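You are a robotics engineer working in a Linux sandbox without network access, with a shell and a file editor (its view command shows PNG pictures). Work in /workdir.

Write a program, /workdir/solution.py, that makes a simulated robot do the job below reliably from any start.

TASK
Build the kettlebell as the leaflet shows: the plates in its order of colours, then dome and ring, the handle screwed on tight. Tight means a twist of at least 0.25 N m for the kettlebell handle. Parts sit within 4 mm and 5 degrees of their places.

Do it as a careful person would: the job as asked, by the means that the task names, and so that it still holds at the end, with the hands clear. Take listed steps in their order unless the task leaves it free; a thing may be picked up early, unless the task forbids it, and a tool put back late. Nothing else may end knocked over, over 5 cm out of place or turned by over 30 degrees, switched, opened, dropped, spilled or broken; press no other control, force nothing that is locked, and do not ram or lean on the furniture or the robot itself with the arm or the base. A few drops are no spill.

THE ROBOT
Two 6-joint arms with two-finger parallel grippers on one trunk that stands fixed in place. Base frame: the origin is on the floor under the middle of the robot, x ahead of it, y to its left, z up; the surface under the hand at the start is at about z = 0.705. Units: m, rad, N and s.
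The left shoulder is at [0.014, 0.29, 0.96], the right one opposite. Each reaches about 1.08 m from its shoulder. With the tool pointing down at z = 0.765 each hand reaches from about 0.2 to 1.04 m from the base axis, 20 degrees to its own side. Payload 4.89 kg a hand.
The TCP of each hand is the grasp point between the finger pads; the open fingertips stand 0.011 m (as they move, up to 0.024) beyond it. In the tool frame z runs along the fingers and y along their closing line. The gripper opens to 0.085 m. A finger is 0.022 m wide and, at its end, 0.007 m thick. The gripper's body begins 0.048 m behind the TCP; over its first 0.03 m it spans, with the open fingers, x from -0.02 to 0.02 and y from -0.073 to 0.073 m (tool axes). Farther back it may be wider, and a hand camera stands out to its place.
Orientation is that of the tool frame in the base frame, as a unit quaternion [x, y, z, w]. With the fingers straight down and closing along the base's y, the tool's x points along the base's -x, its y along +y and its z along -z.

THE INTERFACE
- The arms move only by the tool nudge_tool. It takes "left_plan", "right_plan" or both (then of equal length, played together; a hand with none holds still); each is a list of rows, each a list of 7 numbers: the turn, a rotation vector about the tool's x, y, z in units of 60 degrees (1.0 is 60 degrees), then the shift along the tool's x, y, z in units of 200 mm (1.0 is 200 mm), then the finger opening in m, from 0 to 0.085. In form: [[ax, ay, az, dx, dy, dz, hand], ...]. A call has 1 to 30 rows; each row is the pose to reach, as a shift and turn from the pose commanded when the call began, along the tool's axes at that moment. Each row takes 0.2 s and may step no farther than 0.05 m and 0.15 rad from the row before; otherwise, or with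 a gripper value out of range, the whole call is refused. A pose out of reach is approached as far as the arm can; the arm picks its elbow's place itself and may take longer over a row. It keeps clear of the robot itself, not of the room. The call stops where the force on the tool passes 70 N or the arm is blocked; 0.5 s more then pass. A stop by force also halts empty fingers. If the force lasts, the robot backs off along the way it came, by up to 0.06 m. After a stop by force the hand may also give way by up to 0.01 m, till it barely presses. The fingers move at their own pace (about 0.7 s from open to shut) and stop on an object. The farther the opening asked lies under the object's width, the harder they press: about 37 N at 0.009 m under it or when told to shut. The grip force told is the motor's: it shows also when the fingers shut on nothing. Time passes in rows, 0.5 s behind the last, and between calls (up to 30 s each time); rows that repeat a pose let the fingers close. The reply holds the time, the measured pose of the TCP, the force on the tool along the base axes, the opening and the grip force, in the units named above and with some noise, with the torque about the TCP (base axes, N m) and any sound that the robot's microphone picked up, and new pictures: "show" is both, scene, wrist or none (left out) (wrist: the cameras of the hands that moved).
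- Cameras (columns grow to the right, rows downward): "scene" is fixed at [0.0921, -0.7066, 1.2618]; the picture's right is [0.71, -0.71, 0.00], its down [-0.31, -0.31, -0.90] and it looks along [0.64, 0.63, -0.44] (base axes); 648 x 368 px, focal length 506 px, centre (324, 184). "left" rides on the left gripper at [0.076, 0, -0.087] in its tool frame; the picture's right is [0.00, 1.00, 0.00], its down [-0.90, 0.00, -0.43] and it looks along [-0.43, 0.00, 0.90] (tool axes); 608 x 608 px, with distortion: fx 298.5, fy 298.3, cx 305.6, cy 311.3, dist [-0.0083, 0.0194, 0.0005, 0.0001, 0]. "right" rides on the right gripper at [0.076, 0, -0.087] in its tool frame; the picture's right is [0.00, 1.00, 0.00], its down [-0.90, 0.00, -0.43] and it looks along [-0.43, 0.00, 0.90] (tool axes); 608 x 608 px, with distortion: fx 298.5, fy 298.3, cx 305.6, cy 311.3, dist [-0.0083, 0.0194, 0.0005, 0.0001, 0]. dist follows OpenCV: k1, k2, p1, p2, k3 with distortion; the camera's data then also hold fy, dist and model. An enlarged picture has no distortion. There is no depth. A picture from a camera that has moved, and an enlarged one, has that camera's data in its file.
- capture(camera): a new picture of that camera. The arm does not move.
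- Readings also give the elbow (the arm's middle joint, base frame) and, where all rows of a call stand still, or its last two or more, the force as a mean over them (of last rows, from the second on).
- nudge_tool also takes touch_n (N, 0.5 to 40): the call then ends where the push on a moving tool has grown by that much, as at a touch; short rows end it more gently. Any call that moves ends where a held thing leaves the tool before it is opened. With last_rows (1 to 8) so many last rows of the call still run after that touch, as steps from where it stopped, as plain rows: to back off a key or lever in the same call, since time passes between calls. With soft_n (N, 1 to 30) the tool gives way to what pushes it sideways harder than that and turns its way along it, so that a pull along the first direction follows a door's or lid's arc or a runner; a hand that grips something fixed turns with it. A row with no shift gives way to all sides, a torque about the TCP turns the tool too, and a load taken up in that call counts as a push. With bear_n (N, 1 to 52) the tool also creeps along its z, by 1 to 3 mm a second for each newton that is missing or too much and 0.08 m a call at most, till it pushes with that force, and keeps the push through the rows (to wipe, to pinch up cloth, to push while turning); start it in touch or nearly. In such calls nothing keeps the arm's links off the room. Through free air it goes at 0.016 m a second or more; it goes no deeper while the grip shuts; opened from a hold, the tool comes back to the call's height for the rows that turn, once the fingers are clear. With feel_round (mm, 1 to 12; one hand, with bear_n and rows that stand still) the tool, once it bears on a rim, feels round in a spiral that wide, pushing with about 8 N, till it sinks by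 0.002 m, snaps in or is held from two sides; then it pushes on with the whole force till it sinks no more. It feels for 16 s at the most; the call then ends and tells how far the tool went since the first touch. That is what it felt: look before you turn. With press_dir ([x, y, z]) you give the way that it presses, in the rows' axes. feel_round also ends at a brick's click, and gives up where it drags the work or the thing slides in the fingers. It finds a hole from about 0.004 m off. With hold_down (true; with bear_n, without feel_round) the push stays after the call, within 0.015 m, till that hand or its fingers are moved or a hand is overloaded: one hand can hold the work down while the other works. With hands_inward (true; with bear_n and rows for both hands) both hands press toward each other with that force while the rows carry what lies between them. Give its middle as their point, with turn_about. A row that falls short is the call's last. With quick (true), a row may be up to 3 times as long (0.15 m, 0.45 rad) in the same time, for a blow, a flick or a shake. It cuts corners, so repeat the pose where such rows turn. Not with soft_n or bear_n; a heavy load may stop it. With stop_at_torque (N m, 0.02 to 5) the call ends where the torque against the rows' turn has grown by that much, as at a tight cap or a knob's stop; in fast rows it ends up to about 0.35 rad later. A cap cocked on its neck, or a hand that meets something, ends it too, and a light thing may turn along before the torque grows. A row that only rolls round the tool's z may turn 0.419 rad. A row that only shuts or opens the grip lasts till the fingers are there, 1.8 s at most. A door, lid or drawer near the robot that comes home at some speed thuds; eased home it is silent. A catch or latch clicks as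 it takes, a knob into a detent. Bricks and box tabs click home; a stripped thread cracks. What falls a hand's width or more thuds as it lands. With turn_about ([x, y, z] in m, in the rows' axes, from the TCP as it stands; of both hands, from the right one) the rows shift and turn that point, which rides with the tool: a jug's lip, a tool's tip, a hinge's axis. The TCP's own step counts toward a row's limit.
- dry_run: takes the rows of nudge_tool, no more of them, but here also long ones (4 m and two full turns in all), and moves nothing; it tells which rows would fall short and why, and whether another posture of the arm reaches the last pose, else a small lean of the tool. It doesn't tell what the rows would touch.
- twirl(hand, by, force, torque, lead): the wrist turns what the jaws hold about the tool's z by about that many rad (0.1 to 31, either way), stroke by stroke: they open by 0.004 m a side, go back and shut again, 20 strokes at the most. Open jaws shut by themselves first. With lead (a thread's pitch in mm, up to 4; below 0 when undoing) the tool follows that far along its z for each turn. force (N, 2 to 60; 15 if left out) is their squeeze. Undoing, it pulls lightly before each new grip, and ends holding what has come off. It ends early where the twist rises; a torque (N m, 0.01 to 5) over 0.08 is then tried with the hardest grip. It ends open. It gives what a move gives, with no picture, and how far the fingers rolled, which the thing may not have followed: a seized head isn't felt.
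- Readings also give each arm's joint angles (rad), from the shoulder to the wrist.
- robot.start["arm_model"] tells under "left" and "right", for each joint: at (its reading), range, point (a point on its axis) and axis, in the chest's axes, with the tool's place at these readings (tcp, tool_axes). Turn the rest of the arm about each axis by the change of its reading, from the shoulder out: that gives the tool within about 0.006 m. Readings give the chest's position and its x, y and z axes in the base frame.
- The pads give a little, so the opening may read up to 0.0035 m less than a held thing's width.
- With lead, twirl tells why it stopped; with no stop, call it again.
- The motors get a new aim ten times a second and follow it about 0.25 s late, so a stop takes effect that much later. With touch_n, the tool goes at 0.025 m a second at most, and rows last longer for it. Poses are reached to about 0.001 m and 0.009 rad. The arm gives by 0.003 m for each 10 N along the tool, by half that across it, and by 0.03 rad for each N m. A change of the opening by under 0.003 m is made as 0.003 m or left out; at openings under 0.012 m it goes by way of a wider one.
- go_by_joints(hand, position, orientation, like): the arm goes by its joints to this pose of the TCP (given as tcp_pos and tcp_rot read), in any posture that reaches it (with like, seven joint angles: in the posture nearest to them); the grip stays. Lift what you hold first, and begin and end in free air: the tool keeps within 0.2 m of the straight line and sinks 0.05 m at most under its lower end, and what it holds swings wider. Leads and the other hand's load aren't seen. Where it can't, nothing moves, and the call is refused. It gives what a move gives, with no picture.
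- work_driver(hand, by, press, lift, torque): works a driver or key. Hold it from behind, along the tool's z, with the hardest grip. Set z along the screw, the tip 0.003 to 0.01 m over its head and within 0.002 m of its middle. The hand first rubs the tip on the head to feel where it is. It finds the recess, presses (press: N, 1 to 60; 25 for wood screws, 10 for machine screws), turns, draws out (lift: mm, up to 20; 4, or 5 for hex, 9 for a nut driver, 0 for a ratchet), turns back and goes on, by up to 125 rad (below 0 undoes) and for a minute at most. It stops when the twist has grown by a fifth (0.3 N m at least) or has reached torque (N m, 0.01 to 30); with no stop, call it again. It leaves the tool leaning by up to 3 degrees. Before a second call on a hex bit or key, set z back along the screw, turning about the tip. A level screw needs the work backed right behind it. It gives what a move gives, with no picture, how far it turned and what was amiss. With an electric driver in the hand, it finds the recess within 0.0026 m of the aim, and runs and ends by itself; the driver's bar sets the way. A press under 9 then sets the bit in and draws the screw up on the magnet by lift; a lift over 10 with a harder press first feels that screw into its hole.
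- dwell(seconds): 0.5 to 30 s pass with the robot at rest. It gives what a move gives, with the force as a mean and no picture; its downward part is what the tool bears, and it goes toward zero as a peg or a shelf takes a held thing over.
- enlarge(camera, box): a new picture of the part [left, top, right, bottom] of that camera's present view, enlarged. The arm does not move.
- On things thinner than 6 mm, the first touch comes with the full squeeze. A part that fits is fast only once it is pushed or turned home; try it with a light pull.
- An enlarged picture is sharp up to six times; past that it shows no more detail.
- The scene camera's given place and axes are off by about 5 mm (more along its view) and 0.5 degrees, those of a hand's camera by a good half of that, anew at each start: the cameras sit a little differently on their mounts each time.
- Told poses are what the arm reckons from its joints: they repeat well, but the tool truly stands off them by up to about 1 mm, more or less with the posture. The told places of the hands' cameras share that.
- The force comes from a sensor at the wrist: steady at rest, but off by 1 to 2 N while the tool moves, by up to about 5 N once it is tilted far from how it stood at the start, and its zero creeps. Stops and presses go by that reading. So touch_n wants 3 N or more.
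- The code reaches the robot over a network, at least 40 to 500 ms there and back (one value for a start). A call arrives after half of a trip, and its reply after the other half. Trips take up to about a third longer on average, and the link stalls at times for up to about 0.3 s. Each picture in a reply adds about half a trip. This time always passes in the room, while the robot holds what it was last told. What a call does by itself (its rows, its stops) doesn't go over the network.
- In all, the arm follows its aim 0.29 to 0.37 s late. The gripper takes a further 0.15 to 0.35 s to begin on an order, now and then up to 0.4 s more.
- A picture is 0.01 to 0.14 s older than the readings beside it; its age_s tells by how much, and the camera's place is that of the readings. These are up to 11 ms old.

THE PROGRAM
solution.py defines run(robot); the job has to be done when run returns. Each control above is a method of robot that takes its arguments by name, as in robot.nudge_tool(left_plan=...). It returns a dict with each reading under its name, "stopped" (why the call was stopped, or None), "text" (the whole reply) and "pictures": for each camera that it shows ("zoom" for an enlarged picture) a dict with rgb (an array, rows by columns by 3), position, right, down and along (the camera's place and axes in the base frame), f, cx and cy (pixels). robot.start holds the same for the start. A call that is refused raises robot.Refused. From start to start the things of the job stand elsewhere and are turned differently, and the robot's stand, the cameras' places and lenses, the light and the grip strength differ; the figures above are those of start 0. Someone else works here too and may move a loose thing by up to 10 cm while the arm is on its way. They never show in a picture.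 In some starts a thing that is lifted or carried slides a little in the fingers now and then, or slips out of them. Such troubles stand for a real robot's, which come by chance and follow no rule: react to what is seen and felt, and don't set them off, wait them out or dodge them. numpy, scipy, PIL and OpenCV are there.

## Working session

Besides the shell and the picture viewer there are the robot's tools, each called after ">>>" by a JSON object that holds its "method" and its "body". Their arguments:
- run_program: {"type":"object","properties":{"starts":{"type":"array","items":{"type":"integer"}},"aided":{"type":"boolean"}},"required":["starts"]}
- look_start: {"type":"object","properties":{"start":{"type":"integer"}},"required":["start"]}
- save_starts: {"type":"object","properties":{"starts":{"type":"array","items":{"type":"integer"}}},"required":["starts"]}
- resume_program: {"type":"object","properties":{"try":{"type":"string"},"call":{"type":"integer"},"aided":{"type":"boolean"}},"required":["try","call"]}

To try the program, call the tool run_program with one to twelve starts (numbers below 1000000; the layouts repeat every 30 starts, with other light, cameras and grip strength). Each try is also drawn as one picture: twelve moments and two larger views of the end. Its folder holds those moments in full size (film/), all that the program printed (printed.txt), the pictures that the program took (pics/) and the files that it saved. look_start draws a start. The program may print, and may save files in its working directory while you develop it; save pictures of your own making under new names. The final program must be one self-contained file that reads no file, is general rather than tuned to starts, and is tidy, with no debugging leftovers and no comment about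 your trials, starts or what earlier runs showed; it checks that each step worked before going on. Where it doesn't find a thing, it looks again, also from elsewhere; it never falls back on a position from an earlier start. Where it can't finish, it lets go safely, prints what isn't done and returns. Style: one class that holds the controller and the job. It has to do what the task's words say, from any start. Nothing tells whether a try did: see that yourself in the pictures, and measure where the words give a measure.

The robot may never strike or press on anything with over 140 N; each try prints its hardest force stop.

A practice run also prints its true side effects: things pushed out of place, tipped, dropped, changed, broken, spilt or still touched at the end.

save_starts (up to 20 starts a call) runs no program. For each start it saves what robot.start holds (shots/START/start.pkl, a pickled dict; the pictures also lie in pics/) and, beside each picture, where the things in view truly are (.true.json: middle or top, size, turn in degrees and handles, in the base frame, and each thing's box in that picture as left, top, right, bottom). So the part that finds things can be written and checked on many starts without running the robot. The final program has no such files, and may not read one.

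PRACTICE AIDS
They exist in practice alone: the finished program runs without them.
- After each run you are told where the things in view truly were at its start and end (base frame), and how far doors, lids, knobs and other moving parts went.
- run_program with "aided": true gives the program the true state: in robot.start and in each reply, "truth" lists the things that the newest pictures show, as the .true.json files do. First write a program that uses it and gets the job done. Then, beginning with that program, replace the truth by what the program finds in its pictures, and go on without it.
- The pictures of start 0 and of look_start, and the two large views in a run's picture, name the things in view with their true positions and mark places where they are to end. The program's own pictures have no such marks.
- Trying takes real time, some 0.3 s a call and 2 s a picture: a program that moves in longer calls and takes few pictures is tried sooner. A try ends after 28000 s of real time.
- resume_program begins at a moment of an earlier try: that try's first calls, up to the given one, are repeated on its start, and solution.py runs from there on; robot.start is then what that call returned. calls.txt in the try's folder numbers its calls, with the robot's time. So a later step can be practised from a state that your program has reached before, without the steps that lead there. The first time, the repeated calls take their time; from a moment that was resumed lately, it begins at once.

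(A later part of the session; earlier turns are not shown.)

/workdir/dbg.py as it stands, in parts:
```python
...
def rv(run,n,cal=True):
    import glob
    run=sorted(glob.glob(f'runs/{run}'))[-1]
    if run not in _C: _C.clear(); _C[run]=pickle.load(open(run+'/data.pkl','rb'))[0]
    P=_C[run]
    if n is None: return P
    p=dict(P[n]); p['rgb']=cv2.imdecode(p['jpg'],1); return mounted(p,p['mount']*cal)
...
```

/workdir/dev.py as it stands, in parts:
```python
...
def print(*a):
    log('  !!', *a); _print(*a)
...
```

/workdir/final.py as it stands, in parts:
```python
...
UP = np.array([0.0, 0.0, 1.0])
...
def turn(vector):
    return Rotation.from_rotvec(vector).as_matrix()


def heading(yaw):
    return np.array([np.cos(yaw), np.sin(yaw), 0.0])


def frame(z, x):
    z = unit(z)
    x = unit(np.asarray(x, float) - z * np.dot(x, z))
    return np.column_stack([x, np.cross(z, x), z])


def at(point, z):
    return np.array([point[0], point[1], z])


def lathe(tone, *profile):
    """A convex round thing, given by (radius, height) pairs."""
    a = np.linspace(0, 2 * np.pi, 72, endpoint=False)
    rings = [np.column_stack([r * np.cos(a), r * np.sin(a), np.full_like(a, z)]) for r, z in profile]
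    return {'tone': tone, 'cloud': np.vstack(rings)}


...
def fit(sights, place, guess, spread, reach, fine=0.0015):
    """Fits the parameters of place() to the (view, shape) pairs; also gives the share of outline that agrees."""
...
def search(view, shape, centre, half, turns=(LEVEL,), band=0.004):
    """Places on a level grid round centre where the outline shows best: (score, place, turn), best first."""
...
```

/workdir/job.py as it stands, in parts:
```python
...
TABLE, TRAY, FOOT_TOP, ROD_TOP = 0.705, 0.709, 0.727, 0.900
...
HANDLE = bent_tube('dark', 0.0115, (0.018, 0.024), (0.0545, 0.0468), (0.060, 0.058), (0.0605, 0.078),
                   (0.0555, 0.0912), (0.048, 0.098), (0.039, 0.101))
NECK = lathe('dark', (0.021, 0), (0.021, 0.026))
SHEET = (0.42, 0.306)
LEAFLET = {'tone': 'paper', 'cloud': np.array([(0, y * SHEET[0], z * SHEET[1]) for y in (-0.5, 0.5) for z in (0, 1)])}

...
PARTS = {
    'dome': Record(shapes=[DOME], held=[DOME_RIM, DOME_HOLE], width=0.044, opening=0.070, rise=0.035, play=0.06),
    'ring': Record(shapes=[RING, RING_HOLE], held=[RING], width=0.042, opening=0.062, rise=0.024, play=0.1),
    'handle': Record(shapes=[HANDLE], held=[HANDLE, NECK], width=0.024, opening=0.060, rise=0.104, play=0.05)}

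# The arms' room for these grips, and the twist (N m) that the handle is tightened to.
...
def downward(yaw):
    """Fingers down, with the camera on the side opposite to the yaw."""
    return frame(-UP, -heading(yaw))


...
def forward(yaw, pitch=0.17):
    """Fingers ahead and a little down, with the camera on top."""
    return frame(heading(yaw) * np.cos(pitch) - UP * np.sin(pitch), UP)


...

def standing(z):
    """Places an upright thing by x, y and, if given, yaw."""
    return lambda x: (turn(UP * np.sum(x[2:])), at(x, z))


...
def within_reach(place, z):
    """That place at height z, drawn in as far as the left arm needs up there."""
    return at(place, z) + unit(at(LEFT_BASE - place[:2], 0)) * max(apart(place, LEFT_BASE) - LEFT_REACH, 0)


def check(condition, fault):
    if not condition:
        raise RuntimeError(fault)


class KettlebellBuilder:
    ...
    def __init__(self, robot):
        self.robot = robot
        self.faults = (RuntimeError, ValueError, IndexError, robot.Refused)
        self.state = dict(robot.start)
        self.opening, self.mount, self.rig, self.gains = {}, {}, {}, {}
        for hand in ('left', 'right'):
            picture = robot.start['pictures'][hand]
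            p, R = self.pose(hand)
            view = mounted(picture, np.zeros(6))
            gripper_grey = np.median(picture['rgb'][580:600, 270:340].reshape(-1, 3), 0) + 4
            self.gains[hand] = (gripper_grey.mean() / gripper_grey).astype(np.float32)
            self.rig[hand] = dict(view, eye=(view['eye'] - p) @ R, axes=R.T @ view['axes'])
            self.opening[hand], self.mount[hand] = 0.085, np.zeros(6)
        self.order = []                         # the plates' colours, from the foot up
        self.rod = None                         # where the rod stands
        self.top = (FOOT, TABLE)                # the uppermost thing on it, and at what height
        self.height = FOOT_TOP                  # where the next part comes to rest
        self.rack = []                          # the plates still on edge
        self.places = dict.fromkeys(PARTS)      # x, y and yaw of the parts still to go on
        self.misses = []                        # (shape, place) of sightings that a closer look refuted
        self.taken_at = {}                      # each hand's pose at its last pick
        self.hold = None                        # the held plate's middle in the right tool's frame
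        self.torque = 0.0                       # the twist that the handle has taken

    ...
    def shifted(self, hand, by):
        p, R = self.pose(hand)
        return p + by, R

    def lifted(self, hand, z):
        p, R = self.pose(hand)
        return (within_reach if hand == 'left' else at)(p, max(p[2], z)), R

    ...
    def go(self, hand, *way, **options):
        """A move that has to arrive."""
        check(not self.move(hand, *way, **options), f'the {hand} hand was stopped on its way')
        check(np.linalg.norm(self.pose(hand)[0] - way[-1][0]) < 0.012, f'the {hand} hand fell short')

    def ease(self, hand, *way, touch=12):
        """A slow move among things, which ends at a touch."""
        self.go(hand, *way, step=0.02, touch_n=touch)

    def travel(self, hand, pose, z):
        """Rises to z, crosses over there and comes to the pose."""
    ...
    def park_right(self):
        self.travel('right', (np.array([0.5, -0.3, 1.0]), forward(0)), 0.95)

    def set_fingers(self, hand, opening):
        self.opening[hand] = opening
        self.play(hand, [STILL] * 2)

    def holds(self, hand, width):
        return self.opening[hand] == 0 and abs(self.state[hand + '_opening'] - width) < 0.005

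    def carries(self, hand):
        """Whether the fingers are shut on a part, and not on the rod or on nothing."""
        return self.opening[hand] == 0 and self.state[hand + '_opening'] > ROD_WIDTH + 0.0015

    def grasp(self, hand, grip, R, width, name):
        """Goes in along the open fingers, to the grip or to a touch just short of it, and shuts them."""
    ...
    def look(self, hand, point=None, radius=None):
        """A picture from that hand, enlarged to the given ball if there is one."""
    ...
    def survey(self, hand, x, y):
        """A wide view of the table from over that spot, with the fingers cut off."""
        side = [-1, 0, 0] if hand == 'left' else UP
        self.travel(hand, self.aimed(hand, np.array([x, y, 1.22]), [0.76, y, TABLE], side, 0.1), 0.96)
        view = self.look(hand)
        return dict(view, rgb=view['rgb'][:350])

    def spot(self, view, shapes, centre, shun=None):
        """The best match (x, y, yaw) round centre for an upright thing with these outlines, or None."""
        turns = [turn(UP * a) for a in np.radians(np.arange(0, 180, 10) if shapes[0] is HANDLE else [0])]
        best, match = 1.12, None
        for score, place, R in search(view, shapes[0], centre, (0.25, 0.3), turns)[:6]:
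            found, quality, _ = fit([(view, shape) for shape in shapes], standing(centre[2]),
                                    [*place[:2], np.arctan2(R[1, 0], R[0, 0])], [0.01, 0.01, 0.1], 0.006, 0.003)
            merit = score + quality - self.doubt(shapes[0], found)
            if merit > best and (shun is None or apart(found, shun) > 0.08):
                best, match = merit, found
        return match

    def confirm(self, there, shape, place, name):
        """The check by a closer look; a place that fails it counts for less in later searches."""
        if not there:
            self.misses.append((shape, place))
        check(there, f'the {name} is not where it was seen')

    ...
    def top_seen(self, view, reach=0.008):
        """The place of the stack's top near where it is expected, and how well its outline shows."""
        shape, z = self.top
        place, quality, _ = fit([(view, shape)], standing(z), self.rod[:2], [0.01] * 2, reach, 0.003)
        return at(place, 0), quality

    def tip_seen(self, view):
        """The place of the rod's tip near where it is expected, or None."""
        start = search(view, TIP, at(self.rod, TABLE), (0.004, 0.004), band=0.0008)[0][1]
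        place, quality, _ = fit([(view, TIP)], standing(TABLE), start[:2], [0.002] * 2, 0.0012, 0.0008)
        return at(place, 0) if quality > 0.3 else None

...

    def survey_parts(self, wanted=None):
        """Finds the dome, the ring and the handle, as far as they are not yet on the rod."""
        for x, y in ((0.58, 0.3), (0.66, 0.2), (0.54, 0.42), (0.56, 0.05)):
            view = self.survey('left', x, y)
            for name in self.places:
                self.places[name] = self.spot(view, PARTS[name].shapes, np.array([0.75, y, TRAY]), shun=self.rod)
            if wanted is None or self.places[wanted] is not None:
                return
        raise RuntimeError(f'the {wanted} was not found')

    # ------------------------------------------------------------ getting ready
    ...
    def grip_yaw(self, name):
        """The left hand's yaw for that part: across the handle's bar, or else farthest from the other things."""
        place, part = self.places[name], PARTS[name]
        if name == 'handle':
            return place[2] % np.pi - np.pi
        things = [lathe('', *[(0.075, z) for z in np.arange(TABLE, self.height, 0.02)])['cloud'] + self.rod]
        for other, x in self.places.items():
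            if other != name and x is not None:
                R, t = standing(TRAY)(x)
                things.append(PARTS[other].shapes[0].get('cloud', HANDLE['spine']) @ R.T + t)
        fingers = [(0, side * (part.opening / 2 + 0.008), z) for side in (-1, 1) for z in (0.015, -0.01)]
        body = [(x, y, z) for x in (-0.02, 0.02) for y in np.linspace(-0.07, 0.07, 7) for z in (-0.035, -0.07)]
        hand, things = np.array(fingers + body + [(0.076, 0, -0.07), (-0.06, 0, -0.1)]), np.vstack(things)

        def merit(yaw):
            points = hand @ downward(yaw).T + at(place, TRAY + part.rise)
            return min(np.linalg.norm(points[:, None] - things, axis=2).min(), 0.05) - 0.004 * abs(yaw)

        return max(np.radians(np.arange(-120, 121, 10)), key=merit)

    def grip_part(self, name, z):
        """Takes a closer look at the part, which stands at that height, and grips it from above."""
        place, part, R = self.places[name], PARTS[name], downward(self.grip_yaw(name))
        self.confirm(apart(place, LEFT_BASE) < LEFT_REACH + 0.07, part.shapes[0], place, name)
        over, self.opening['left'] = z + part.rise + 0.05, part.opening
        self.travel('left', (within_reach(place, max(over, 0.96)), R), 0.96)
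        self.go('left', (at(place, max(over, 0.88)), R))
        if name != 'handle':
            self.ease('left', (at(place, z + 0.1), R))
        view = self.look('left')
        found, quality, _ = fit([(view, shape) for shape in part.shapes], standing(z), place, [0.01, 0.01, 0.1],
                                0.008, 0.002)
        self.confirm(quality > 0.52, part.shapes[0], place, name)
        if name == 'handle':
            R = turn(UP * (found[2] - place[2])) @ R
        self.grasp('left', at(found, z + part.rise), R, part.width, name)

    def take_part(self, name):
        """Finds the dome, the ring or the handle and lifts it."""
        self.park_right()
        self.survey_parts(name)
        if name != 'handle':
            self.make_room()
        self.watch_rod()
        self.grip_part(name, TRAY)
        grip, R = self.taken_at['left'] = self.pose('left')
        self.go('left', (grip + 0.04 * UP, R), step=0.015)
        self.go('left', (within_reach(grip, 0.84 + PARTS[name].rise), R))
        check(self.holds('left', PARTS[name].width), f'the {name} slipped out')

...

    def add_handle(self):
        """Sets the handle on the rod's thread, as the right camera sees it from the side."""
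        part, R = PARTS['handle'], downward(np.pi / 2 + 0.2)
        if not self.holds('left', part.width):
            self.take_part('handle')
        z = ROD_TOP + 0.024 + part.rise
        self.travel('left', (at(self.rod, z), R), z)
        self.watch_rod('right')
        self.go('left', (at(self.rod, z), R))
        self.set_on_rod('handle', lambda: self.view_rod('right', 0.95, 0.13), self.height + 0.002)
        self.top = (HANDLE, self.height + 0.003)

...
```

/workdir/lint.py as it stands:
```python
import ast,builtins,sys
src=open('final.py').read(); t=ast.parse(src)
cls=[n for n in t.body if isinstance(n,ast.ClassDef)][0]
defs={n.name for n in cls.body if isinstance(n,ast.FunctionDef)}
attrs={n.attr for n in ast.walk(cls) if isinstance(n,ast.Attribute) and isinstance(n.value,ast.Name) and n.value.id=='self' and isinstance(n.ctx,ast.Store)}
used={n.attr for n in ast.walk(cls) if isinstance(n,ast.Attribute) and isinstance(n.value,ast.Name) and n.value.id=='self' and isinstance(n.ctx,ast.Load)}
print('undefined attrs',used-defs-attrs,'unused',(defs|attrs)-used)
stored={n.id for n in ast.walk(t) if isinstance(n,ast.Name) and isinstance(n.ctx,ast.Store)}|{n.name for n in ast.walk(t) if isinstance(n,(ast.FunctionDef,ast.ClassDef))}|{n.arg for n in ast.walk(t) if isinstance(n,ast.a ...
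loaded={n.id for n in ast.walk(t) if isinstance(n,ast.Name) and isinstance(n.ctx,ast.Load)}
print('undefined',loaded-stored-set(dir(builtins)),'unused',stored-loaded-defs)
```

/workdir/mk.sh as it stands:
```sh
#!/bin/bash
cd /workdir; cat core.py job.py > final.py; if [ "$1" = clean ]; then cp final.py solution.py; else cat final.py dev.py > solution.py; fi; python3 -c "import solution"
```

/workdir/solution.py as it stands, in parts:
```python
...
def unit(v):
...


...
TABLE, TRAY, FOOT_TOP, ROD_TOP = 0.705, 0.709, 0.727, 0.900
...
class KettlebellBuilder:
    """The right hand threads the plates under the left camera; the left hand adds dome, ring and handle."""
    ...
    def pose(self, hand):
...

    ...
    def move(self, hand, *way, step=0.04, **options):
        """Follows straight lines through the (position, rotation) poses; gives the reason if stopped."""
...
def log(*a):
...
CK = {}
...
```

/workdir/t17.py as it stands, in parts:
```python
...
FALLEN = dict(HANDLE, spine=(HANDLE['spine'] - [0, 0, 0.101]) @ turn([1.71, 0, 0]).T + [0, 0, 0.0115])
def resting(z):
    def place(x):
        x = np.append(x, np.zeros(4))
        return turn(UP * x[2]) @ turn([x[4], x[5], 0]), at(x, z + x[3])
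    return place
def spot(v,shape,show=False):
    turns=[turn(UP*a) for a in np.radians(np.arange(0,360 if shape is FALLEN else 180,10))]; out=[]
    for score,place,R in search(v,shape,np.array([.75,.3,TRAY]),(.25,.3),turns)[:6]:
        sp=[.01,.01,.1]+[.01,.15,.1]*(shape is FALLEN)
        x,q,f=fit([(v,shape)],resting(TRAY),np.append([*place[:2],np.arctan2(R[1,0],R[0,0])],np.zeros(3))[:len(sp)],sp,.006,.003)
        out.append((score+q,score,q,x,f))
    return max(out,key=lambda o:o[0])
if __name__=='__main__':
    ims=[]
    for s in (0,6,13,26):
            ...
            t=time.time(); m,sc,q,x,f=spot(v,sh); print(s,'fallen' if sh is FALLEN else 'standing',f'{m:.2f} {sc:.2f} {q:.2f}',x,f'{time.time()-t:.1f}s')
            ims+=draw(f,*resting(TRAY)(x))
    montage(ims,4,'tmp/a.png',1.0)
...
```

View /workdir/tmp/a.png

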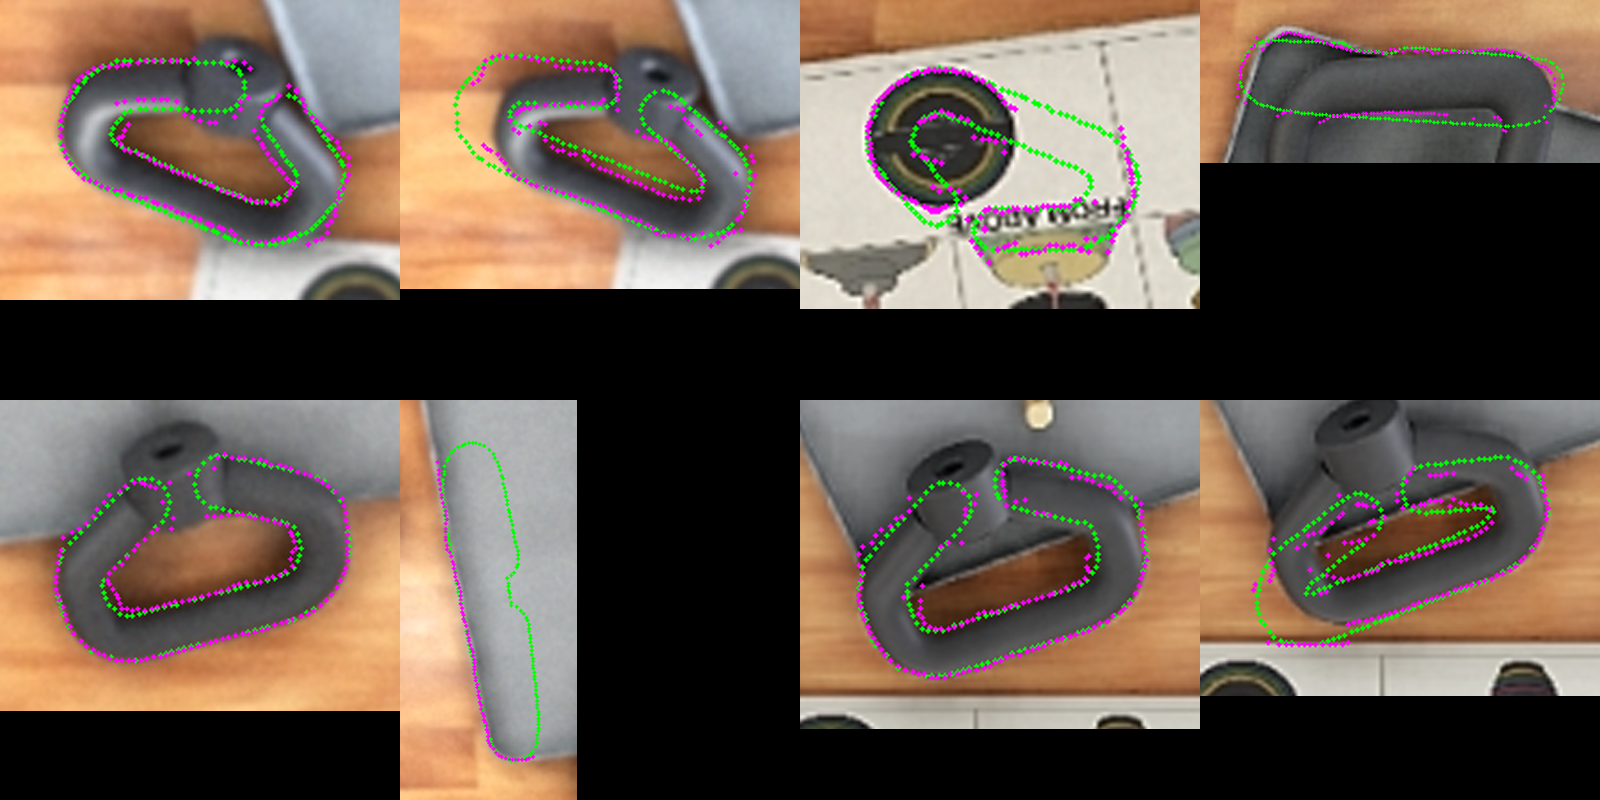

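```bash
cd /workdir && python3 - <<'E'
s=open('job.py').read()
def rep(a,b,n=1):
    global s
    assert s.count(a)==n,(s.count(a),a)
    s=s.replace(a,b)

rep("""NECK = lathe('dark', (0.021, 0), (0.021, 0.026))
""","""NECK = lathe('dark', (0.021, 0), (0.021, 0.026))
FALLEN = dict(HANDLE, spine=(HANDLE['spine'] - 0.101 * UP) @ turn([1.71, 0, 0]).T + 0.0115 * UP)
""")
rep("""width=0.024, opening=0.060, rise=0.104, play=0.05)}
""","""width=0.024, opening=0.060, rise=0.104, play=0.05),
    'fallen handle': Record(shapes=[FALLEN], width=0.024, opening=0.050, rise=0.025)}
""")
rep('''def standing(z):
    """Places an upright thing by x, y and, if given, yaw."""
    return lambda x: (turn(UP * np.sum(x[2:])), at(x, z))
''','''def resting(z):
    """Places a thing at height z by x, y and, as far as given, yaw, rise and two tilts."""
    def place(x):
        x = np.append(x, np.zeros(4))
        return turn(UP * x[2]) @ turn([*x[4:6], 0]), at(x, z + x[3])
    return place


def locate(view, shapes, z, guess, reach, fine):
    """Fits a resting thing with these outlines; only a fallen one may be raised and tilted."""
    spread = [0.01, 0.01, 0.1] + ([0.01, 0.15, 0.1] if shapes[0] is FALLEN else [])
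    guess = np.append(guess, np.zeros(len(spread) - len(guess)))
    return fit([(view, shape) for shape in shapes], resting(z), guess, spread, reach, fine)[:2]
''')
rep("""        self.places = dict.fromkeys(PARTS)      # x, y and yaw of the parts still to go on
""","""        self.places = dict.fromkeys(['dome', 'ring', 'handle'])     # x, y and yaw of the parts still to go on
""")
rep("""        self.torque = 0.0   ""","""        self.neck_side = 0                      # along the left tool's y, where a handle taken lying has its neck
        self.torque = 0.0   """)
rep("""for an upright thing with these outlines, or None.\"\"\"
        turns = [turn(UP * a) for a in np.radians(np.arange(0, 180, 10) if shapes[0] is HANDLE else [0])]
""","""for a thing with these outlines, or None.\"\"\"
        sweep = 360 if shapes[0] is FALLEN else 180 if shapes[0] is HANDLE else 1
        turns = [turn(UP * a) for a in np.radians(np.arange(0, sweep, 10))]
""")
rep("""            found, quality, _ = fit([(view, shape) for shape in shapes], standing(centre[2]),
                                    [*place[:2], np.arctan2(R[1, 0], R[0, 0])], [0.01, 0.01, 0.1], 0.006, 0.003)
""","""            found, quality = locate(view, shapes, centre[2], [*place[:2], np.arctan2(R[1, 0], R[0, 0])], 0.006, 0.003)
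""")
rep("""        place, quality, _ = fit([(view, shape)], standing(z), self.rod[:2], [0.01] * 2, reach, 0.003)
""","""        place, quality, _ = fit([(view, shape)], resting(z), self.rod[:2], [0.01] * 2, reach, 0.003)
""")
rep("standing(TABLE)","resting(TABLE)")
rep("standing(TRAY)(x)","resting(TRAY)(x)")
rep('''    def survey_parts(self, wanted=None):
        """Finds the dome, the ring and the handle, as far as they are not yet on the rod."""
        for x, y in ((0.58, 0.3), (0.66, 0.2), (0.54, 0.42), (0.56, 0.05)):
            view = self.survey('left', x, y)
            for name in self.places:
                self.places[name] = self.spot(view, PARTS[name].shapes, np.array([0.75, y, TRAY]), shun=self.rod)
            if wanted is None or self.places[wanted] is not None:
                return
        raise RuntimeError(f'the {wanted} was not found')
''','''    def survey_parts(self, x=0.58, y=0.3):
        """Lists where the dome, the ring and the handle are, as far as they are not yet on the rod."""
        view = self.survey('left', x, y)
        for name in self.places:
            self.places[name] = self.spot(view, PARTS[name].shapes, np.array([0.75, y, TRAY]), shun=self.rod)

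    def find_part(self, *names):
        """Looks from several places for each of the parts in turn; gives the name of the first that shows."""
        for name in names:
            self.places[name] = None
            for x, y in ((0.58, 0.3), (0.66, 0.2), (0.54, 0.42), (0.56, 0.05)):
                self.survey_parts(x, y)
                if self.places[name] is not None:
                    return name
        raise RuntimeError(f'the {names[0]} was not found')
''')
rep("""        if name == 'handle':
            return place[2] % np.pi - np.pi
""","""        if 'handle' in name:
            return (place[2] + 2.6) % np.pi - 2.6
""")
rep("""        if name != 'handle':
            self.ease('left', (at(place, z + 0.1), R))
        view = self.look('left')
        found, quality, _ = fit([(view, shape) for shape in part.shapes], standing(z), place, [0.01, 0.01, 0.1],
                                0.008, 0.002)
        self.confirm(quality > 0.52, part.shapes[0], place, name)
        if name == 'handle':
            R = turn(UP * (found[2] - place[2])) @ R
        self.grasp('left', at(found, z + part.rise), R, part.width, name)
""","""        if 'handle' not in name:
            self.ease('left', (at(place, z + 0.1), R))
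        found, quality = locate(self.look('left'), part.shapes, z, place, 0.008, 0.002)
        self.confirm(quality > 0.52, part.shapes[0], place, name)
        if 'handle' in name:
            R = turn(UP * (found[2] - place[2])) @ R
        self.neck_side = np.sign(heading(found[2] + np.pi / 2) @ R[:, 1]) if name == 'fallen handle' else 0
        self.grasp('left', resting(z + part.rise)(found)[1], R, part.width, name)
""")
rep("""    def take_part(self, name):
        \"\"\"Finds the dome, the ring or the handle and lifts it.\"\"\"
        self.park_right()
        self.survey_parts(name)
        if name != 'handle':
""","""    def take_part(self, *names):
        \"\"\"Finds the dome, the ring or the handle and lifts it.\"\"\"
        self.park_right()
        name = self.find_part(*names)
        if 'handle' not in name:
""")
rep("""        self.go('left', (within_reach(grip, 0.84 + PARTS[name].rise), R))
""","""        self.go('left', self.lifted('left', 0.95))
""")
rep('''    def add_handle(self):
''','''    def set_handle_upright(self):
        """The right hand takes the lying handle over by a corner, rolls it upright and hands it back."""
        part, bar, R = PARTS['handle'], np.array([0.66, 0.1, 1.03]), downward(-np.pi)
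        neck = self.neck_side * R[:, 1]
        corner, flat = bar - 0.05 * heading(0) + 0.011 * neck, frame(heading(0), -neck)
        if not self.carries('right'):
            self.travel('left', (bar + 0.013 * UP, R), 1.03)
            check(self.holds('left', part.width), 'the handle slipped out')
            self.opening['right'] = 0.075
            self.travel('right', (corner - 0.1 * heading(0), flat), 1.0)
            self.grasp('right', corner, flat, part.width, 'handle')
        self.set_fingers('left', part.opening)
        self.go('left', (bar + 0.065 * UP, R))
        self.go('right', (corner, forward(0, 0)))
        self.grasp('left', corner + 0.05 * heading(0) + 0.014 * UP, R, part.width, 'handle')
        self.neck_side = 0
        self.set_fingers('right', 0.05)
        self.go('right', self.shifted('right', -0.1 * heading(0)))
        self.park_right()

    def add_handle(self):
''')
rep("""        if not self.holds('left', part.width):
            self.take_part('handle')
""","""        if not self.carries('left') and not self.carries('right'):
            self.take_part('handle', 'fallen handle')
        if self.neck_side:
            self.set_handle_upright()
""")
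open('job.py','w').write(s)
E
./mk.sh && python3 lint.py && awk 'length>120' final.py; grep -n "standing" job.py
cat > t18.py <<'E'
from dbg import *
from final import *
for s in (0,6,13,26):
    P=rv(f'024_start{s}',None); v=rv(f'024_start{s}',max(P)); v=dict(v,rgb=v['rgb'][:350])
    turns=[turn(UP*a) for a in np.radians(np.arange(0,360,10))]
    hits=search(v,FALLEN,np.array([.75,.3,TRAY]),(.25,.3),turns)[:6]
    for reach in (.006,.009,.012):
        o=[(sc+q,q,x) for sc,place,R in hits for x,q in [locate(v,[FALLEN],TRAY,[*place[:2],np.arctan2(R[1,0],R[0,0])],reach,.003)]]
        print(s,reach,max(o,key=lambda a:a[0]))
E
OMP_NUM_THREADS=1 python3 t18.py
```

```text
undefined attrs set() unused {'__init__', 'run'}
undefined set() unused {'_'}
0 0.006 (np.float32(1.0684289), np.float32(0.4343907), array([ 0.9231,  0.0113,  0.8883, -0.0006, -0.0643,  0.2266]))
0 0.009 (np.float32(1.0845072), np.float32(0.45046905), array([ 0.9227,  0.0121,  0.8948,  0.0002, -0.0612,  0.2228]))
0 0.012 (np.float32(1.0699921), np.float32(0.43595386), array([ 0.9224,  0.012 ,  0.8914,  0.0005, -0.0594,  0.2247]))
6 0.006 (np.float32(0.8112644), np.float32(0.4377425), array([ 0.9919,  0.3413, -1.8617, -0.0197, -0.2414,  0.232 ]))
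6 0.009 (np.float32(0.8122982), np.float32(0.43877628), array([ 0.9898,  0.3409, -1.8556, -0.0168, -0.2558,  0.2396]))
6 0.012 (np.float32(0.8031921), np.float32(0.42967016), array([ 0.9914,  0.3421, -1.9537, -0.0145, -0.302 ,  0.2072]))
13 0.006 (np.float32(1.368619), np.float32(0.72394276), array([ 0.8301,  0.2845,  1.8747, -0.0039,  0.0921, -0.0254]))
13 0.009 (np.float32(1.3656936), np.float32(0.7193112), array([ 0.8302,  0.2839,  1.8625, -0.0037,  0.0914, -0.0152]))
13 0.012 (np.float32(1.3426468), np.float32(0.6979707), array([ 0.8301,  0.2844,  1.8737, -0.0038,  0.0907, -0.0251]))
26 0.006 (np.float32(1.10447), np.float32(0.5549503), array([ 0.884 ,  0.2504,  1.8531,  0.0114, -0.1295,  0.163 ]))
26 0.009 (np.float32(1.1117918), np.float32(0.56227225), array([ 0.8842,  0.2509,  1.866 ,  0.0111, -0.1382,  0.1498]))
26 0.012 (np.float32(1.1023781), np.float32(0.5528584), array([ 0.8843,  0.251 ,  1.8668,  0.011 , -0.145 ,  0.1502]))
```

```bash
cd /workdir && cat > exp_fall.py <<'E'

# ---- experiment: let the handle go once, then recover
_take = KettlebellBuilder.take_part
def take_part(b, *names):
    _take(b, *names)
    if names[0] == 'handle' and getattr(b, 'drops', 0) < 1:
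        b.drops = 1
        rng = np.random.default_rng(int(b.rod[0] * 1e5))
        p, R = b.pose('left'); z = ROD_TOP + 0.128
        q = p + (at(b.rod, z) - p) * rng.uniform(0, 0.2)
        b.go('left', (at(p, z), R), (at(q, z), R))
        b.opening['left'] = 0.06
        b.move('left', (at(q, z) + 0.06 * unit(at(b.rod - q, 0)), R), step=0.02)
        log('==== DROPPED after call', b.robot.n)
        CK[b.robot.n] = pickle.dumps({k: v for k, v in vars(b).items() if k not in ('robot', 'state', 'rig', 'faults')} | {'rig': {h: dict(v, rgb=np.zeros((608, 608, 0))) for h, v in b.rig.items()}})
        raise RuntimeError('let go on purpose')
KettlebellBuilder.take_part = take_part
E
./mk.sh && cat exp_fall.py >> solution.py && python3 -c "import solution"
```

```text
(no output)
```

>>> {"method": "run_program", "body": {"starts": [13,6,26,14], "aided": true}}

```text
start 13: the program ran to its end; ended at 746 s after 321 calls; force stops 0; side effects: none; picture: runs/026_start13/film.png
truly, at the start (base frame, m): kettlebell foot middle [0.683, -0.002, 0.802], turned -102.0 degrees; weight plate middle [0.681, -0.159, 0.778], turned -84.0 degrees; weight plate middle [0.685, -0.198, 0.764], turned -84.0 degrees; weight plate middle [0.689, -0.237, 0.781], turned -84.0 degrees; weight plate middle [0.694, -0.276, 0.772], turned -84.0 degrees; weight plate middle [0.698, -0.315, 0.764], turned -84.0 degrees; weight plate middle [0.702, -0.353, 0.778], turned -84.0 degrees; weight plate middle [0.707, -0.392, 0.772], turned -84.0 degrees; kettlebell dome middle [0.635, 0.353, 0.724], turned -83.0 degrees; lock ring middle [0.622, 0.206, 0.715], turned -83.0 degrees; kettlebell handle middle [0.712, 0.247, 0.767], turned -83.0 degrees; handle tray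 middle [0.668, 0.282, 0.716], turned -83.0 degrees; plate tray middle [0.694, -0.276, 0.725], turned -84.0 degrees; kettlebell leaflet middle [1.049, 0.329, 0.838], turned -84.0 degrees
truly, at the end (base frame, m): kettlebell foot middle [0.76, 0.003, 0.802], turned -106.0 degrees; weight plate middle [0.761, 0.003, 0.799], turned -81.0 degrees; weight plate middle [0.76, 0.003, 0.831], turned -84.0 degrees; weight plate middle [0.76, 0.003, 0.783], turned -81.0 degrees; weight plate middle [0.759, 0.003, 0.815], turned -81.0 degrees; weight plate middle [0.759, 0.003, 0.735], turned -87.0 degrees; weight plate middle [0.759, 0.003, 0.767], turned -82.0 degrees; weight plate middle [0.759, 0.003, 0.751], turned -82.0 degrees; kettlebell dome middle [0.759, 0.003, 0.854], turned 6.0 degrees; lock ring middle [0.76, 0.004, 0.875], turned 28.0 degrees; kettlebell handle middle [0.76, 0.003, 0.94], turned 78.0 degrees; plate tray middle [0.694, -0.276, 0.725], turned -84.0 degrees; handle tray middle [0.668, 0.282, 0.716], turned -83.0 degrees
truly, parts that move: coffee mill drawer slides from 0 (shut) to 75 (open) mm: 0 at the start, 0 to 0 on the way, 0 at the end; coffee mill crank turns from 0 (shut) to 360 (open) degrees: 0 at the start, 0 to 0 on the way, 0 at the end
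The leaflet shows: yellow, green, blue, red, blue, green, yellow
Trouble with finding the foot: the foot is not where it was seen.
Trouble with setting on the handle: let go on purpose.
The kettlebell is built; its handle took a twist of 0.54 N m.

start 6: the program ran to its end; ended at 772 s after 322 calls; force stops 0; side effects: none; picture: runs/026_start6/film.png
truly, at the start (base frame, m): kettlebell foot middle [0.718, 0.089, 0.802], turned -96.0 degrees; weight plate middle [0.657, -0.059, 0.778], turned -82.0 degrees; weight plate middle [0.663, -0.098, 0.764], turned -82.0 degrees; weight plate middle [0.668, -0.136, 0.781], turned -82.0 degrees; weight plate middle [0.673, -0.175, 0.772], turned -82.0 degrees; weight plate middle [0.678, -0.213, 0.764], turned -82.0 degrees; weight plate middle [0.683, -0.252, 0.778], turned -82.0 degrees; weight plate middle [0.689, -0.291, 0.772], turned -82.0 degrees; kettlebell dome middle [0.723, 0.489, 0.724], turned -103.0 degrees; lock ring middle [0.662, 0.354, 0.715], turned -103.0 degrees; kettlebell handle middle [0.761, 0.362, 0.767], turned -103.0 degrees; plate tray middle [0.673, -0.175, 0.725], turned -82.0 degrees; handle tray middle [0.731, 0.41, 0.716], turned -103.0 degrees
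truly, at the end (base frame, m): kettlebell foot middle [0.718, 0.089, 0.802], turned -96.0 degrees; weight plate middle [0.718, 0.09, 0.799], turned -83.0 degrees; weight plate middle [0.719, 0.09, 0.831], turned -85.0 degrees; weight plate middle [0.718, 0.09, 0.783], turned -83.0 degrees; weight plate middle [0.718, 0.09, 0.815], turned -85.0 degrees; weight plate middle [0.717, 0.089, 0.735], turned -85.0 degrees; weight plate middle [0.717, 0.09, 0.767], turned -82.0 degrees; weight plate middle [0.718, 0.089, 0.751], turned -86.0 degrees; kettlebell dome middle [0.718, 0.09, 0.854], turned 7.0 degrees; lock ring middle [0.718, 0.09, 0.875], turned -23.0 degrees; kettlebell handle middle [0.718, 0.089, 0.94], turned 81.0 degrees; plate tray middle [0.673, -0.177, 0.725], turned -82.0 degrees; handle tray middle [0.731, 0.41, 0.716], turned -102.0 degrees
truly, parts that move: coffee mill crank turns from 0 (shut) to 360 (open) degrees: 0 at the start, 0 to 0 on the way, 0 at the end; coffee mill drawer slides from 0 (shut) to 75 (open) mm: 0 at the start, 0 to 0 on the way, 0 at the end
The leaflet shows: yellow, green, blue, red, blue, green, yellow
Trouble with setting on the handle: let go on purpose.
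The kettlebell is built; its handle took a twist of 0.56 N m.

start 26: the program ran to its end; ended at 723 s after 297 calls; force stops 0; side effects: none; picture: runs/026_start26/film.png
truly, at the start (base frame, m): kettlebell foot middle [0.712, -0.034, 0.802], turned -78.0 degrees; weight plate middle [0.702, -0.208, 0.778], turned -90.0 degrees; weight plate middle [0.702, -0.247, 0.764], turned -90.0 degrees; weight plate middle [0.702, -0.286, 0.781], turned -90.0 degrees; weight plate middle [0.702, -0.325, 0.772], turned -90.0 degrees; weight plate middle [0.702, -0.364, 0.764], turned -90.0 degrees; weight plate middle [0.702, -0.403, 0.778], turned -90.0 degrees; weight plate middle [0.702, -0.442, 0.772], turned -90.0 degrees; kettlebell dome middle [0.67, 0.339, 0.724], turned -68.0 degrees; lock ring middle [0.697, 0.194, 0.715], turned -68.0 degrees; kettlebell handle middle [0.774, 0.258, 0.767], turned -68.0 degrees; handle tray middle [0.721, 0.279, 0.716], turned -68.0 degrees
truly, at the end (base frame, m): kettlebell foot middle [0.712, -0.035, 0.802], turned -78.0 degrees; weight plate middle [0.712, -0.034, 0.799], turned -81.0 degrees; weight plate middle [0.711, -0.035, 0.831], turned -88.0 degrees; weight plate middle [0.712, -0.034, 0.783], turned -82.0 degrees; weight plate middle [0.711, -0.034, 0.815], turned -82.0 degrees; weight plate middle [0.711, -0.035, 0.735], turned -85.0 degrees; weight plate middle [0.71, -0.034, 0.767], turned -84.0 degrees; weight plate middle [0.712, -0.034, 0.751], turned -84.0 degrees; kettlebell dome middle [0.711, -0.034, 0.854], turned 21.0 degrees; lock ring middle [0.712, -0.035, 0.875], turned 22.0 degrees; kettlebell handle middle [0.712, -0.035, 0.94], turned 79.0 degrees; plate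 tray middle [0.702, -0.326, 0.725], turned -90.0 degrees; handle tray middle [0.721, 0.279, 0.716], turned -68.0 degrees
truly, parts that move: coffee mill drawer slides from 0 (shut) to 75 (open) mm: 0 at the start, 0 to 0 on the way, 0 at the end; coffee mill crank turns from 0 (shut) to 360 (open) degrees: 0 at the start, 0 to 0 on the way, 0 at the end
The leaflet shows: yellow, green, blue, red, blue, green, yellow
Trouble with setting on the handle: let go on purpose.
The kettlebell is built; its handle took a twist of 0.51 N m.

start 14: the program ran to its end; ended at 842 s after 335 calls; force stops 0; side effects: none; picture: runs/026_start14/film.png
truly, at the start (base frame, m): kettlebell foot middle [0.712, -0.055, 0.802], turned -88.0 degrees; weight plate middle [0.702, -0.208, 0.778], turned -90.0 degrees; weight plate middle [0.702, -0.247, 0.764], turned -90.0 degrees; weight plate middle [0.702, -0.286, 0.781], turned -90.0 degrees; weight plate middle [0.702, -0.325, 0.772], turned -90.0 degrees; weight plate middle [0.702, -0.364, 0.764], turned -90.0 degrees; weight plate middle [0.702, -0.403, 0.778], turned -90.0 degrees; weight plate middle [0.702, -0.442, 0.772], turned -90.0 degrees; kettlebell dome middle [0.709, 0.295, 0.724], turned -99.0 degrees; lock ring middle [0.658, 0.156, 0.715], turned -99.0 degrees; kettlebell handle middle [0.756, 0.172, 0.767], turned -99.0 degrees; plate tray middle [0.702, -0.325, 0.725], turned -90.0 degrees; coffee mill crank middle [0.84, -0.737, 0.903], turned to 0.0 degrees (shut 0.0, open 360.0); handle tray middle [0.723, 0.217, 0.716], turned -99.0 degrees; coffee mill middle [0.84, -0.67, 0.788], turned -90.0 degrees; coffee mill drawer middle [0.818, -0.67, 0.737], slid to 0.0 (shut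 0.0, open 0.075)
truly, at the end (base frame, m): kettlebell foot middle [0.711, -0.055, 0.802], turned -89.0 degrees; weight plate middle [0.712, -0.055, 0.799], turned -89.0 degrees; weight plate middle [0.711, -0.055, 0.831], turned -78.0 degrees; weight plate middle [0.712, -0.055, 0.783], turned -101.0 degrees; weight plate middle [0.712, -0.055, 0.815], turned -79.0 degrees; weight plate middle [0.711, -0.055, 0.735], turned -77.0 degrees; weight plate middle [0.711, -0.056, 0.767], turned -87.0 degrees; weight plate middle [0.711, -0.056, 0.751], turned -80.0 degrees; kettlebell dome middle [0.711, -0.055, 0.854], turned 10.0 degrees; lock ring middle [0.712, -0.054, 0.875], turned -4.0 degrees; kettlebell handle middle [0.711, -0.055, 0.94], turned 78.0 degrees; plate tray middle [0.702, -0.325, 0.725], turned -90.0 degrees; handle tray middle [0.721, 0.22, 0.716], turned -99.0 degrees
truly, parts that move: coffee mill crank turns from 0 (shut) to 360 (open) degrees: 0 at the start, 0 to 0 on the way, 0 at the end; coffee mill drawer slides from 0 (shut) to 75 (open) mm: 0 at the start, 0 to 0 on the way, 0 at the end
The leaflet shows: yellow, green, blue, red, blue, green, yellow
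Trouble with the ring: the fingers did not get the ring.
Trouble with setting on the handle: let go on purpose.
Trouble with setting on the handle: the left hand was stopped on its way.
The kettlebell is built; its handle took a twist of 0.54 N m.
```

```bash
cd /workdir && f(){ awk '/DROPPED/{p=1} /==== screw_handle/{p=0} p' runs/026_start$1/log.txt | grep -v "fit spot\|search" | cut -c1-230; }; echo == 13; f 13; echo == 14; f 14
```

```text
== 13
==== DROPPED after call 242
  !! Trouble with setting on the handle: let go on purpose.
#243 [534] l back_off p [0.7253 0.1791 1.0308] F [-0.2  0.1 -0.8] M [ 0.   -0.01 -0.01] op 0.06 q6 -1.302 
==== add_handle() after call 243; rod [0.76   0.0039 0.    ] mounts [ 1.9  1.2  1.  -0.5 -2.6  2. ] [ 0.4 -0.2  3.1 -0.7 -2.2 -1.3]
#244 [536] r travel<park_right<take_part<add_handle p [ 0.4999 -0.3     0.9996] F [ 2.8  3.9 -2.6] M [-0.02 -0.22 -0.54] op 0.0236 q6 -0.01 
#245 [540] l travel<survey<survey_parts<find_part<take_part<add_handle p [0.6744 0.2998 1.1541] F [-0.4 -0.9 -0.7] M [ 0.13 -0.08  0.02] op 0.06 q6 -0.024 
#246 capture left survey<survey_parts<find_part<take_part<add_handle TRUTH handle[0.722, 0.203, 0.767] y-85 t0
#247 [548] l travel<view_rod<watch_rod<take_part<add_handle p [0.7597 0.0636 1.0317] F [-0.5  0.2 -0.5] M [-0.02 -0.04  0.01] op 0.06 q6 1.819 
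#248 enlarge left view_rod<watch_rod<take_part<add_handle 
     fit top_seen orange [0.7606 0.0049] q=1.00
     fit tip_seen pale [0.7603 0.0038] q=0.79
#249 [554] l travel<grip_part<take_part<add_handle p [0.72   0.2037 0.9603] F [-0.3 -0.5 -0.1] M [ 0.09 -0.03  0.  ] op 0.06 q6 -1.358 
#250 [556] l grip_part<take_part<add_handle p [0.7209 0.2032 0.8796] F [-0.5  0.3  0.1] M [-0.03 -0.05  0.  ] op 0.06 q6 -1.367 
#251 capture left grip_part<take_part<add_handle 
     fit grip_part dark [0.7218 0.2038 1.6583] q=0.75
#252 [560] l grasp<grip_part<take_part<add_handle p [0.7216 0.2044 0.8135] F [-0.3  0.1  0.3] M [ 0.   -0.04  0.01] op 0.06 q6 -1.36 
#253 [562] l set_fingers<grasp<grip_part<take_part<add_handle p [0.7217 0.2045 0.8136] F [0.4 0.1 0.3] M [-0.02  0.    0.  ] op 0.0236 q6 -1.36 
#254 [563] l take_part<add_handle p [0.7221 0.2041 0.8528] F [-0.6  0.  -5.2] M [ 0.01 -0.05 -0.01] op 0.0236 q6 -1.36 
#255 [564] l take_part<add_handle p [0.7221 0.2038 0.9505] F [-0.2  0.2 -5.6] M [-0.02 -0.02 -0.02] op 0.0236 q6 -1.36 
#256 [571] l travel<add_handle p [0.76   0.0038 1.027 ] F [-0.6  0.1 -5.1] M [-0.01 -0.07 -0.01] op 0.0236 q6 2.138 
#257 [574] r travel<view_rod<watch_rod<add_handle p [ 0.5738 -0.0338  0.9875] F [ 2.9  3.8 -2.1] M [ 0.   -0.14 -0.44] op 0.0236 q6 0.077 
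#258 enlarge right view_rod<watch_rod<add_handle TRUTH handle[0.76, 0.004, 0.981] y101 t0
     fit top_seen orange [0.7608 0.0051] q=0.84
#259 [575] l add_handle p [0.7602 0.0034 1.0279] F [-0.5  0.  -5.2] M [ 0.   -0.05 -0.01] op 0.0236 q6 2.147 
#260 enlarge right view_rod<set_on_rod<add_handle 
     fit top_seen orange [0.7605 0.005 ] q=0.86
     fit held_place dark [-0.0015  0.0002 -0.001  -0.0057] q=0.70
#261 [577] l set_on_rod<add_handle p [0.7607 0.0034 1.0133] F [-0.4 -0.2 -4.9] M [ 0.02 -0.04  0.01] op 0.0236 q6 2.147 
#262 [578] l lower_on_rod<set_on_rod<add_handle p [0.7601 0.0024 0.9938] F [ 2.8 -1.4 -4.6] M [ 0.   -0.04 -0.02] op 0.0236 q6 2.149 >> stopped in row 3 (left hand): the force on the tool changed by as much as was asked; the comma
== 14
==== DROPPED after call 236
  !! Trouble with setting on the handle: let go on purpose.
#237 [540] l back_off p [0.7435 0.11   1.0298] F [-0.4  0.7  0.2] M [-0.1  -0.05 -0.01] op 0.0601 q6 -1.475 
==== add_handle() after call 237; rod [ 0.7106 -0.0555  0.    ] mounts [-0.6 -0.7  3.5 -3.5 -0.5 -0.9] [ 2.7  0.2  4.   0.2  1.7 -0.3]
#238 [541] r travel<park_right<take_part<add_handle p [ 0.4999 -0.3     0.9998] F [-0.3  3.3 -3.3] M [-0.16 -0.4  -0.44] op 0.0238 q6 -0.016 
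#239 [546] l travel<survey<survey_parts<find_part<take_part<add_handle p [0.6753 0.3    1.1549] F [-0.6 -0.1  0.2] M [ 0.01 -0.06  0.  ] op 0.0601 q6 -0.028 
#240 capture left survey<survey_parts<find_part<take_part<add_handle TRUTH handle[0.629, 0.071, 0.727] y-3 t102
#241 [553] l travel<survey<survey_parts<find_part<take_part<add_handle p [0.7445 0.2008 1.1406] F [-0.3  1.4  0.1] M [-0.22 -0.03 -0.02] op 0.0601 q6 0.124 
#242 capture left survey<survey_parts<find_part<take_part<add_handle TRUTH tray[0.721, 0.22, 0.716] y-99 t0
#243 [562] l travel<survey<survey_parts<find_part<take_part<add_handle p [0.6384 0.4198 1.161 ] F [-0.1  0.4  1.2] M [-0.08  0.03 -0.01] op 0.0601 q6 -0.246 
#244 capture left survey<survey_parts<find_part<take_part<add_handle 
#245 [570] l travel<survey<survey_parts<find_part<take_part<add_handle p [0.6556 0.0507 1.1573] F [-0.9  0.4  0.7] M [-0.07 -0.08 -0.01] op 0.0601 q6 0.384 
#246 capture left survey<survey_parts<find_part<take_part<add_handle 
#247 [578] l travel<survey<survey_parts<find_part<take_part<add_handle p [0.6757 0.3011 1.1543] F [-0.9  0.1  1. ] M [-0.03 -0.09 -0.01] op 0.0601 q6 -0.024 
#248 capture left survey<survey_parts<find_part<take_part<add_handle 
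#249 [596] l travel<view_rod<watch_rod<take_part<add_handle p [0.7096 0.005  1.0306] F [ 0.1  1.3 -0.1] M [-0.22  0.04  0.  ] op 0.0601 q6 1.911 
#250 enlarge left view_rod<watch_rod<take_part<add_handle 
     fit top_seen orange [ 0.7117 -0.0545] q=1.00
     fit tip_seen pale [ 0.7112 -0.0551] q=0.69
#251 [601] l travel<grip_part<take_part<add_handle p [0.6237 0.0304 0.9604] F [-0.2  0.2  0.7] M [-0.03 -0.03 -0.01] op 0.0502 q6 0.318 
#252 [602] l grip_part<take_part<add_handle p [0.6237 0.0292 0.8795] F [-0.4  0.6  0. ] M [-0.1  -0.03  0.01] op 0.0502 q6 0.309 
#253 capture left grip_part<take_part<add_handle 
     fit grip_part dark [ 0.6264  0.0299 -0.0575 -0.0043  0.0628 -0.0364] q=0.73
#254 [610] l grasp<grip_part<take_part<add_handle p [0.6263 0.0297 0.7302] F [-0.4  0.4  0.6] M [-0.08 -0.05  0.03] op 0.0502 q6 0.353 
#255 [612] l set_fingers<grasp<grip_part<take_part<add_handle p [0.6263 0.0297 0.7301] F [-0.5  1.7  1.1] M [-0.2   0.   -0.08] op 0.0238 q6 0.353 
#256 [613] l take_part<add_handle p [0.6267 0.0303 0.7699] F [-0.9  0.3 -4.7] M [-0.18 -0.13 -0.01] op 0.0241 q6 0.351 
#257 [615] l take_part<add_handle p [0.6274 0.0289 0.9481] F [-0.4  0.5  0.1] M [-0.09 -0.06 -0.01] op 0.0 q6 0.354 >> stopped in row 6 (left hand): the held thing left the tool; the commanded pose is now the measured one
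  !! Trouble with setting on the handle: the left hand was stopped on its way.
#258 [617] l set_fingers<back_off p [0.6273 0.0289 0.9482] F [ 0.   0.4 -0.5] M [-0.07 -0.01 -0.01] op 0.0248 q6 0.354 
#259 [619] l back_off p [0.6267 0.0291 1.0299] F [-0.1  0.3 -0.2] M [-0.05  0.   -0.02] op 0.0248 q6 0.356 
==== add_handle() after call 259; rod [ 0.7112 -0.0551  0.    ] mounts [-0.6 -0.7  3.5 -3.5 -0.5 -0.9] [ 2.7  0.2  4.   0.2  1.7 -0.3]
#260 [621] r travel<park_right<take_part<add_handle p [ 0.4999 -0.3     0.9998] F [ 0.4  2.8 -3.4] M [-0.13 -0.4  -0.36] op 0.0241 q6 -0.016 
#261 [624] l travel<survey<survey_parts<find_part<take_part<add_handle p [0.6756 0.3006 1.1543] F [-0.7 -0.4  0.1] M [ 0.05 -0.09  0.  ] op 0.0248 q6 -0.028 
#262 capture left survey<survey_parts<find_part<take_part<add_handle TRUTH handle[0.646, 0.05, 0.763] y-6 t0
#263 [643] l travel<view_rod<watch_rod<take_part<add_handle p [0.7109 0.006  1.0314] F [-0.2  0.3  0. ] M [-0.07  0.    0.  ] op 0.0248 q6 1.918 
#264 enlarge left view_rod<watch_rod<take_part<add_handle 
     fit top_seen orange [ 0.7118 -0.0545] q=1.00
     fit tip_seen pale [ 0.7112 -0.055 ] q=0.69
#265 [648] l travel<grip_part<take_part<add_handle p [0.6449 0.0519 0.9597] F [0.  0.2 1. ] M [-0.04  0.01  0.01] op 0.0601 q6 0.248 
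#266 [650] l grip_part<take_part<add_handle p [0.644  0.0521 0.88  ] F [-0.5  0.3  0.8] M [-0.06 -0.06 -0.01] op 0.0601 q6 0.248 
#267 capture left grip_part<take_part<add_handle 
     fit grip_part dark [0.645  0.0495 3.0346] q=0.72
#268 [654] l grasp<grip_part<take_part<add_handle p [0.6453 0.0497 0.8132] F [-0.6 -0.3  0.7] M [ 0.03 -0.07  0.  ] op 0.0601 q6 0.269 
#269 [655] l set_fingers<grasp<grip_part<take_part<add_handle p [0.6453 0.0497 0.8131] F [-1.6 -0.3  1.3] M [ 0.1  -0.14  0.  ] op 0.0238 q6 0.269 
#270 [657] l take_part<add_handle p [0.6453 0.0498 0.8529] F [-0.2  0.5 -5.4] M [-0.07 -0.03 -0.01] op 0.0238 q6 0.269 
#271 [659] l take_part<add_handle p [0.6447 0.0502 0.9504] F [-1.1 -0.6 -5.1] M [ 0.07 -0.16 -0.01] op 0.0238 q6 0.269 
#272 [663] l travel<add_handle p [ 0.7107 -0.0561  1.0276] F [-0.6  0.6 -4. ] M [-0.08 -0.05 -0.02] op 0.0238 q6 2.234 
#273 [666] r travel<view_rod<watch_rod<add_handle p [ 0.5245 -0.093   0.9889] F [ 0.7  2.2 -3.4] M [-0.03 -0.36 -0.26] op 0.0241 q6 0.072 
#274 enlarge right view_rod<watch_rod<add_handle TRUTH handle[0.711, -0.055, 0.978] y101 t0
     fit top_seen orange [ 0.7115 -0.0542] q=0.84
#275 [668] l add_handle p [ 0.7115 -0.055   1.0284] F [-0.9 -0.1 -4.6] M [-0.01 -0.11 -0.01] op 0.0238 q6 2.241 
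#276 enlarge right view_rod<set_on_rod<add_handle TRUTH handle[0.711, -0.054, 0.978] y102 t0
     fit top_seen orange [ 0.7114 -0.0542] q=0.85
     fit held_place dark [-0.0001  0.0001 -0.0048  0.0134] q=0.74
#277 [669] l set_on_rod<add_handle p [ 0.7111 -0.0562  1.0167] F [ 0.2  0.  -5. ] M [-0.02  0.04 -0.01] op 0.0238 q6 2.241 
#278 [671] l lower_on_rod<set_on_rod<add_handle p [ 0.7117 -0.0554  0.997 ] F [-0.2  3.2 -4.9] M [-0.03 -0.2  -0.01] op 0.0238 q6 2.241 >> stopped in row 3 (left hand): the force on the tool changed by as much as was asked; the co
```

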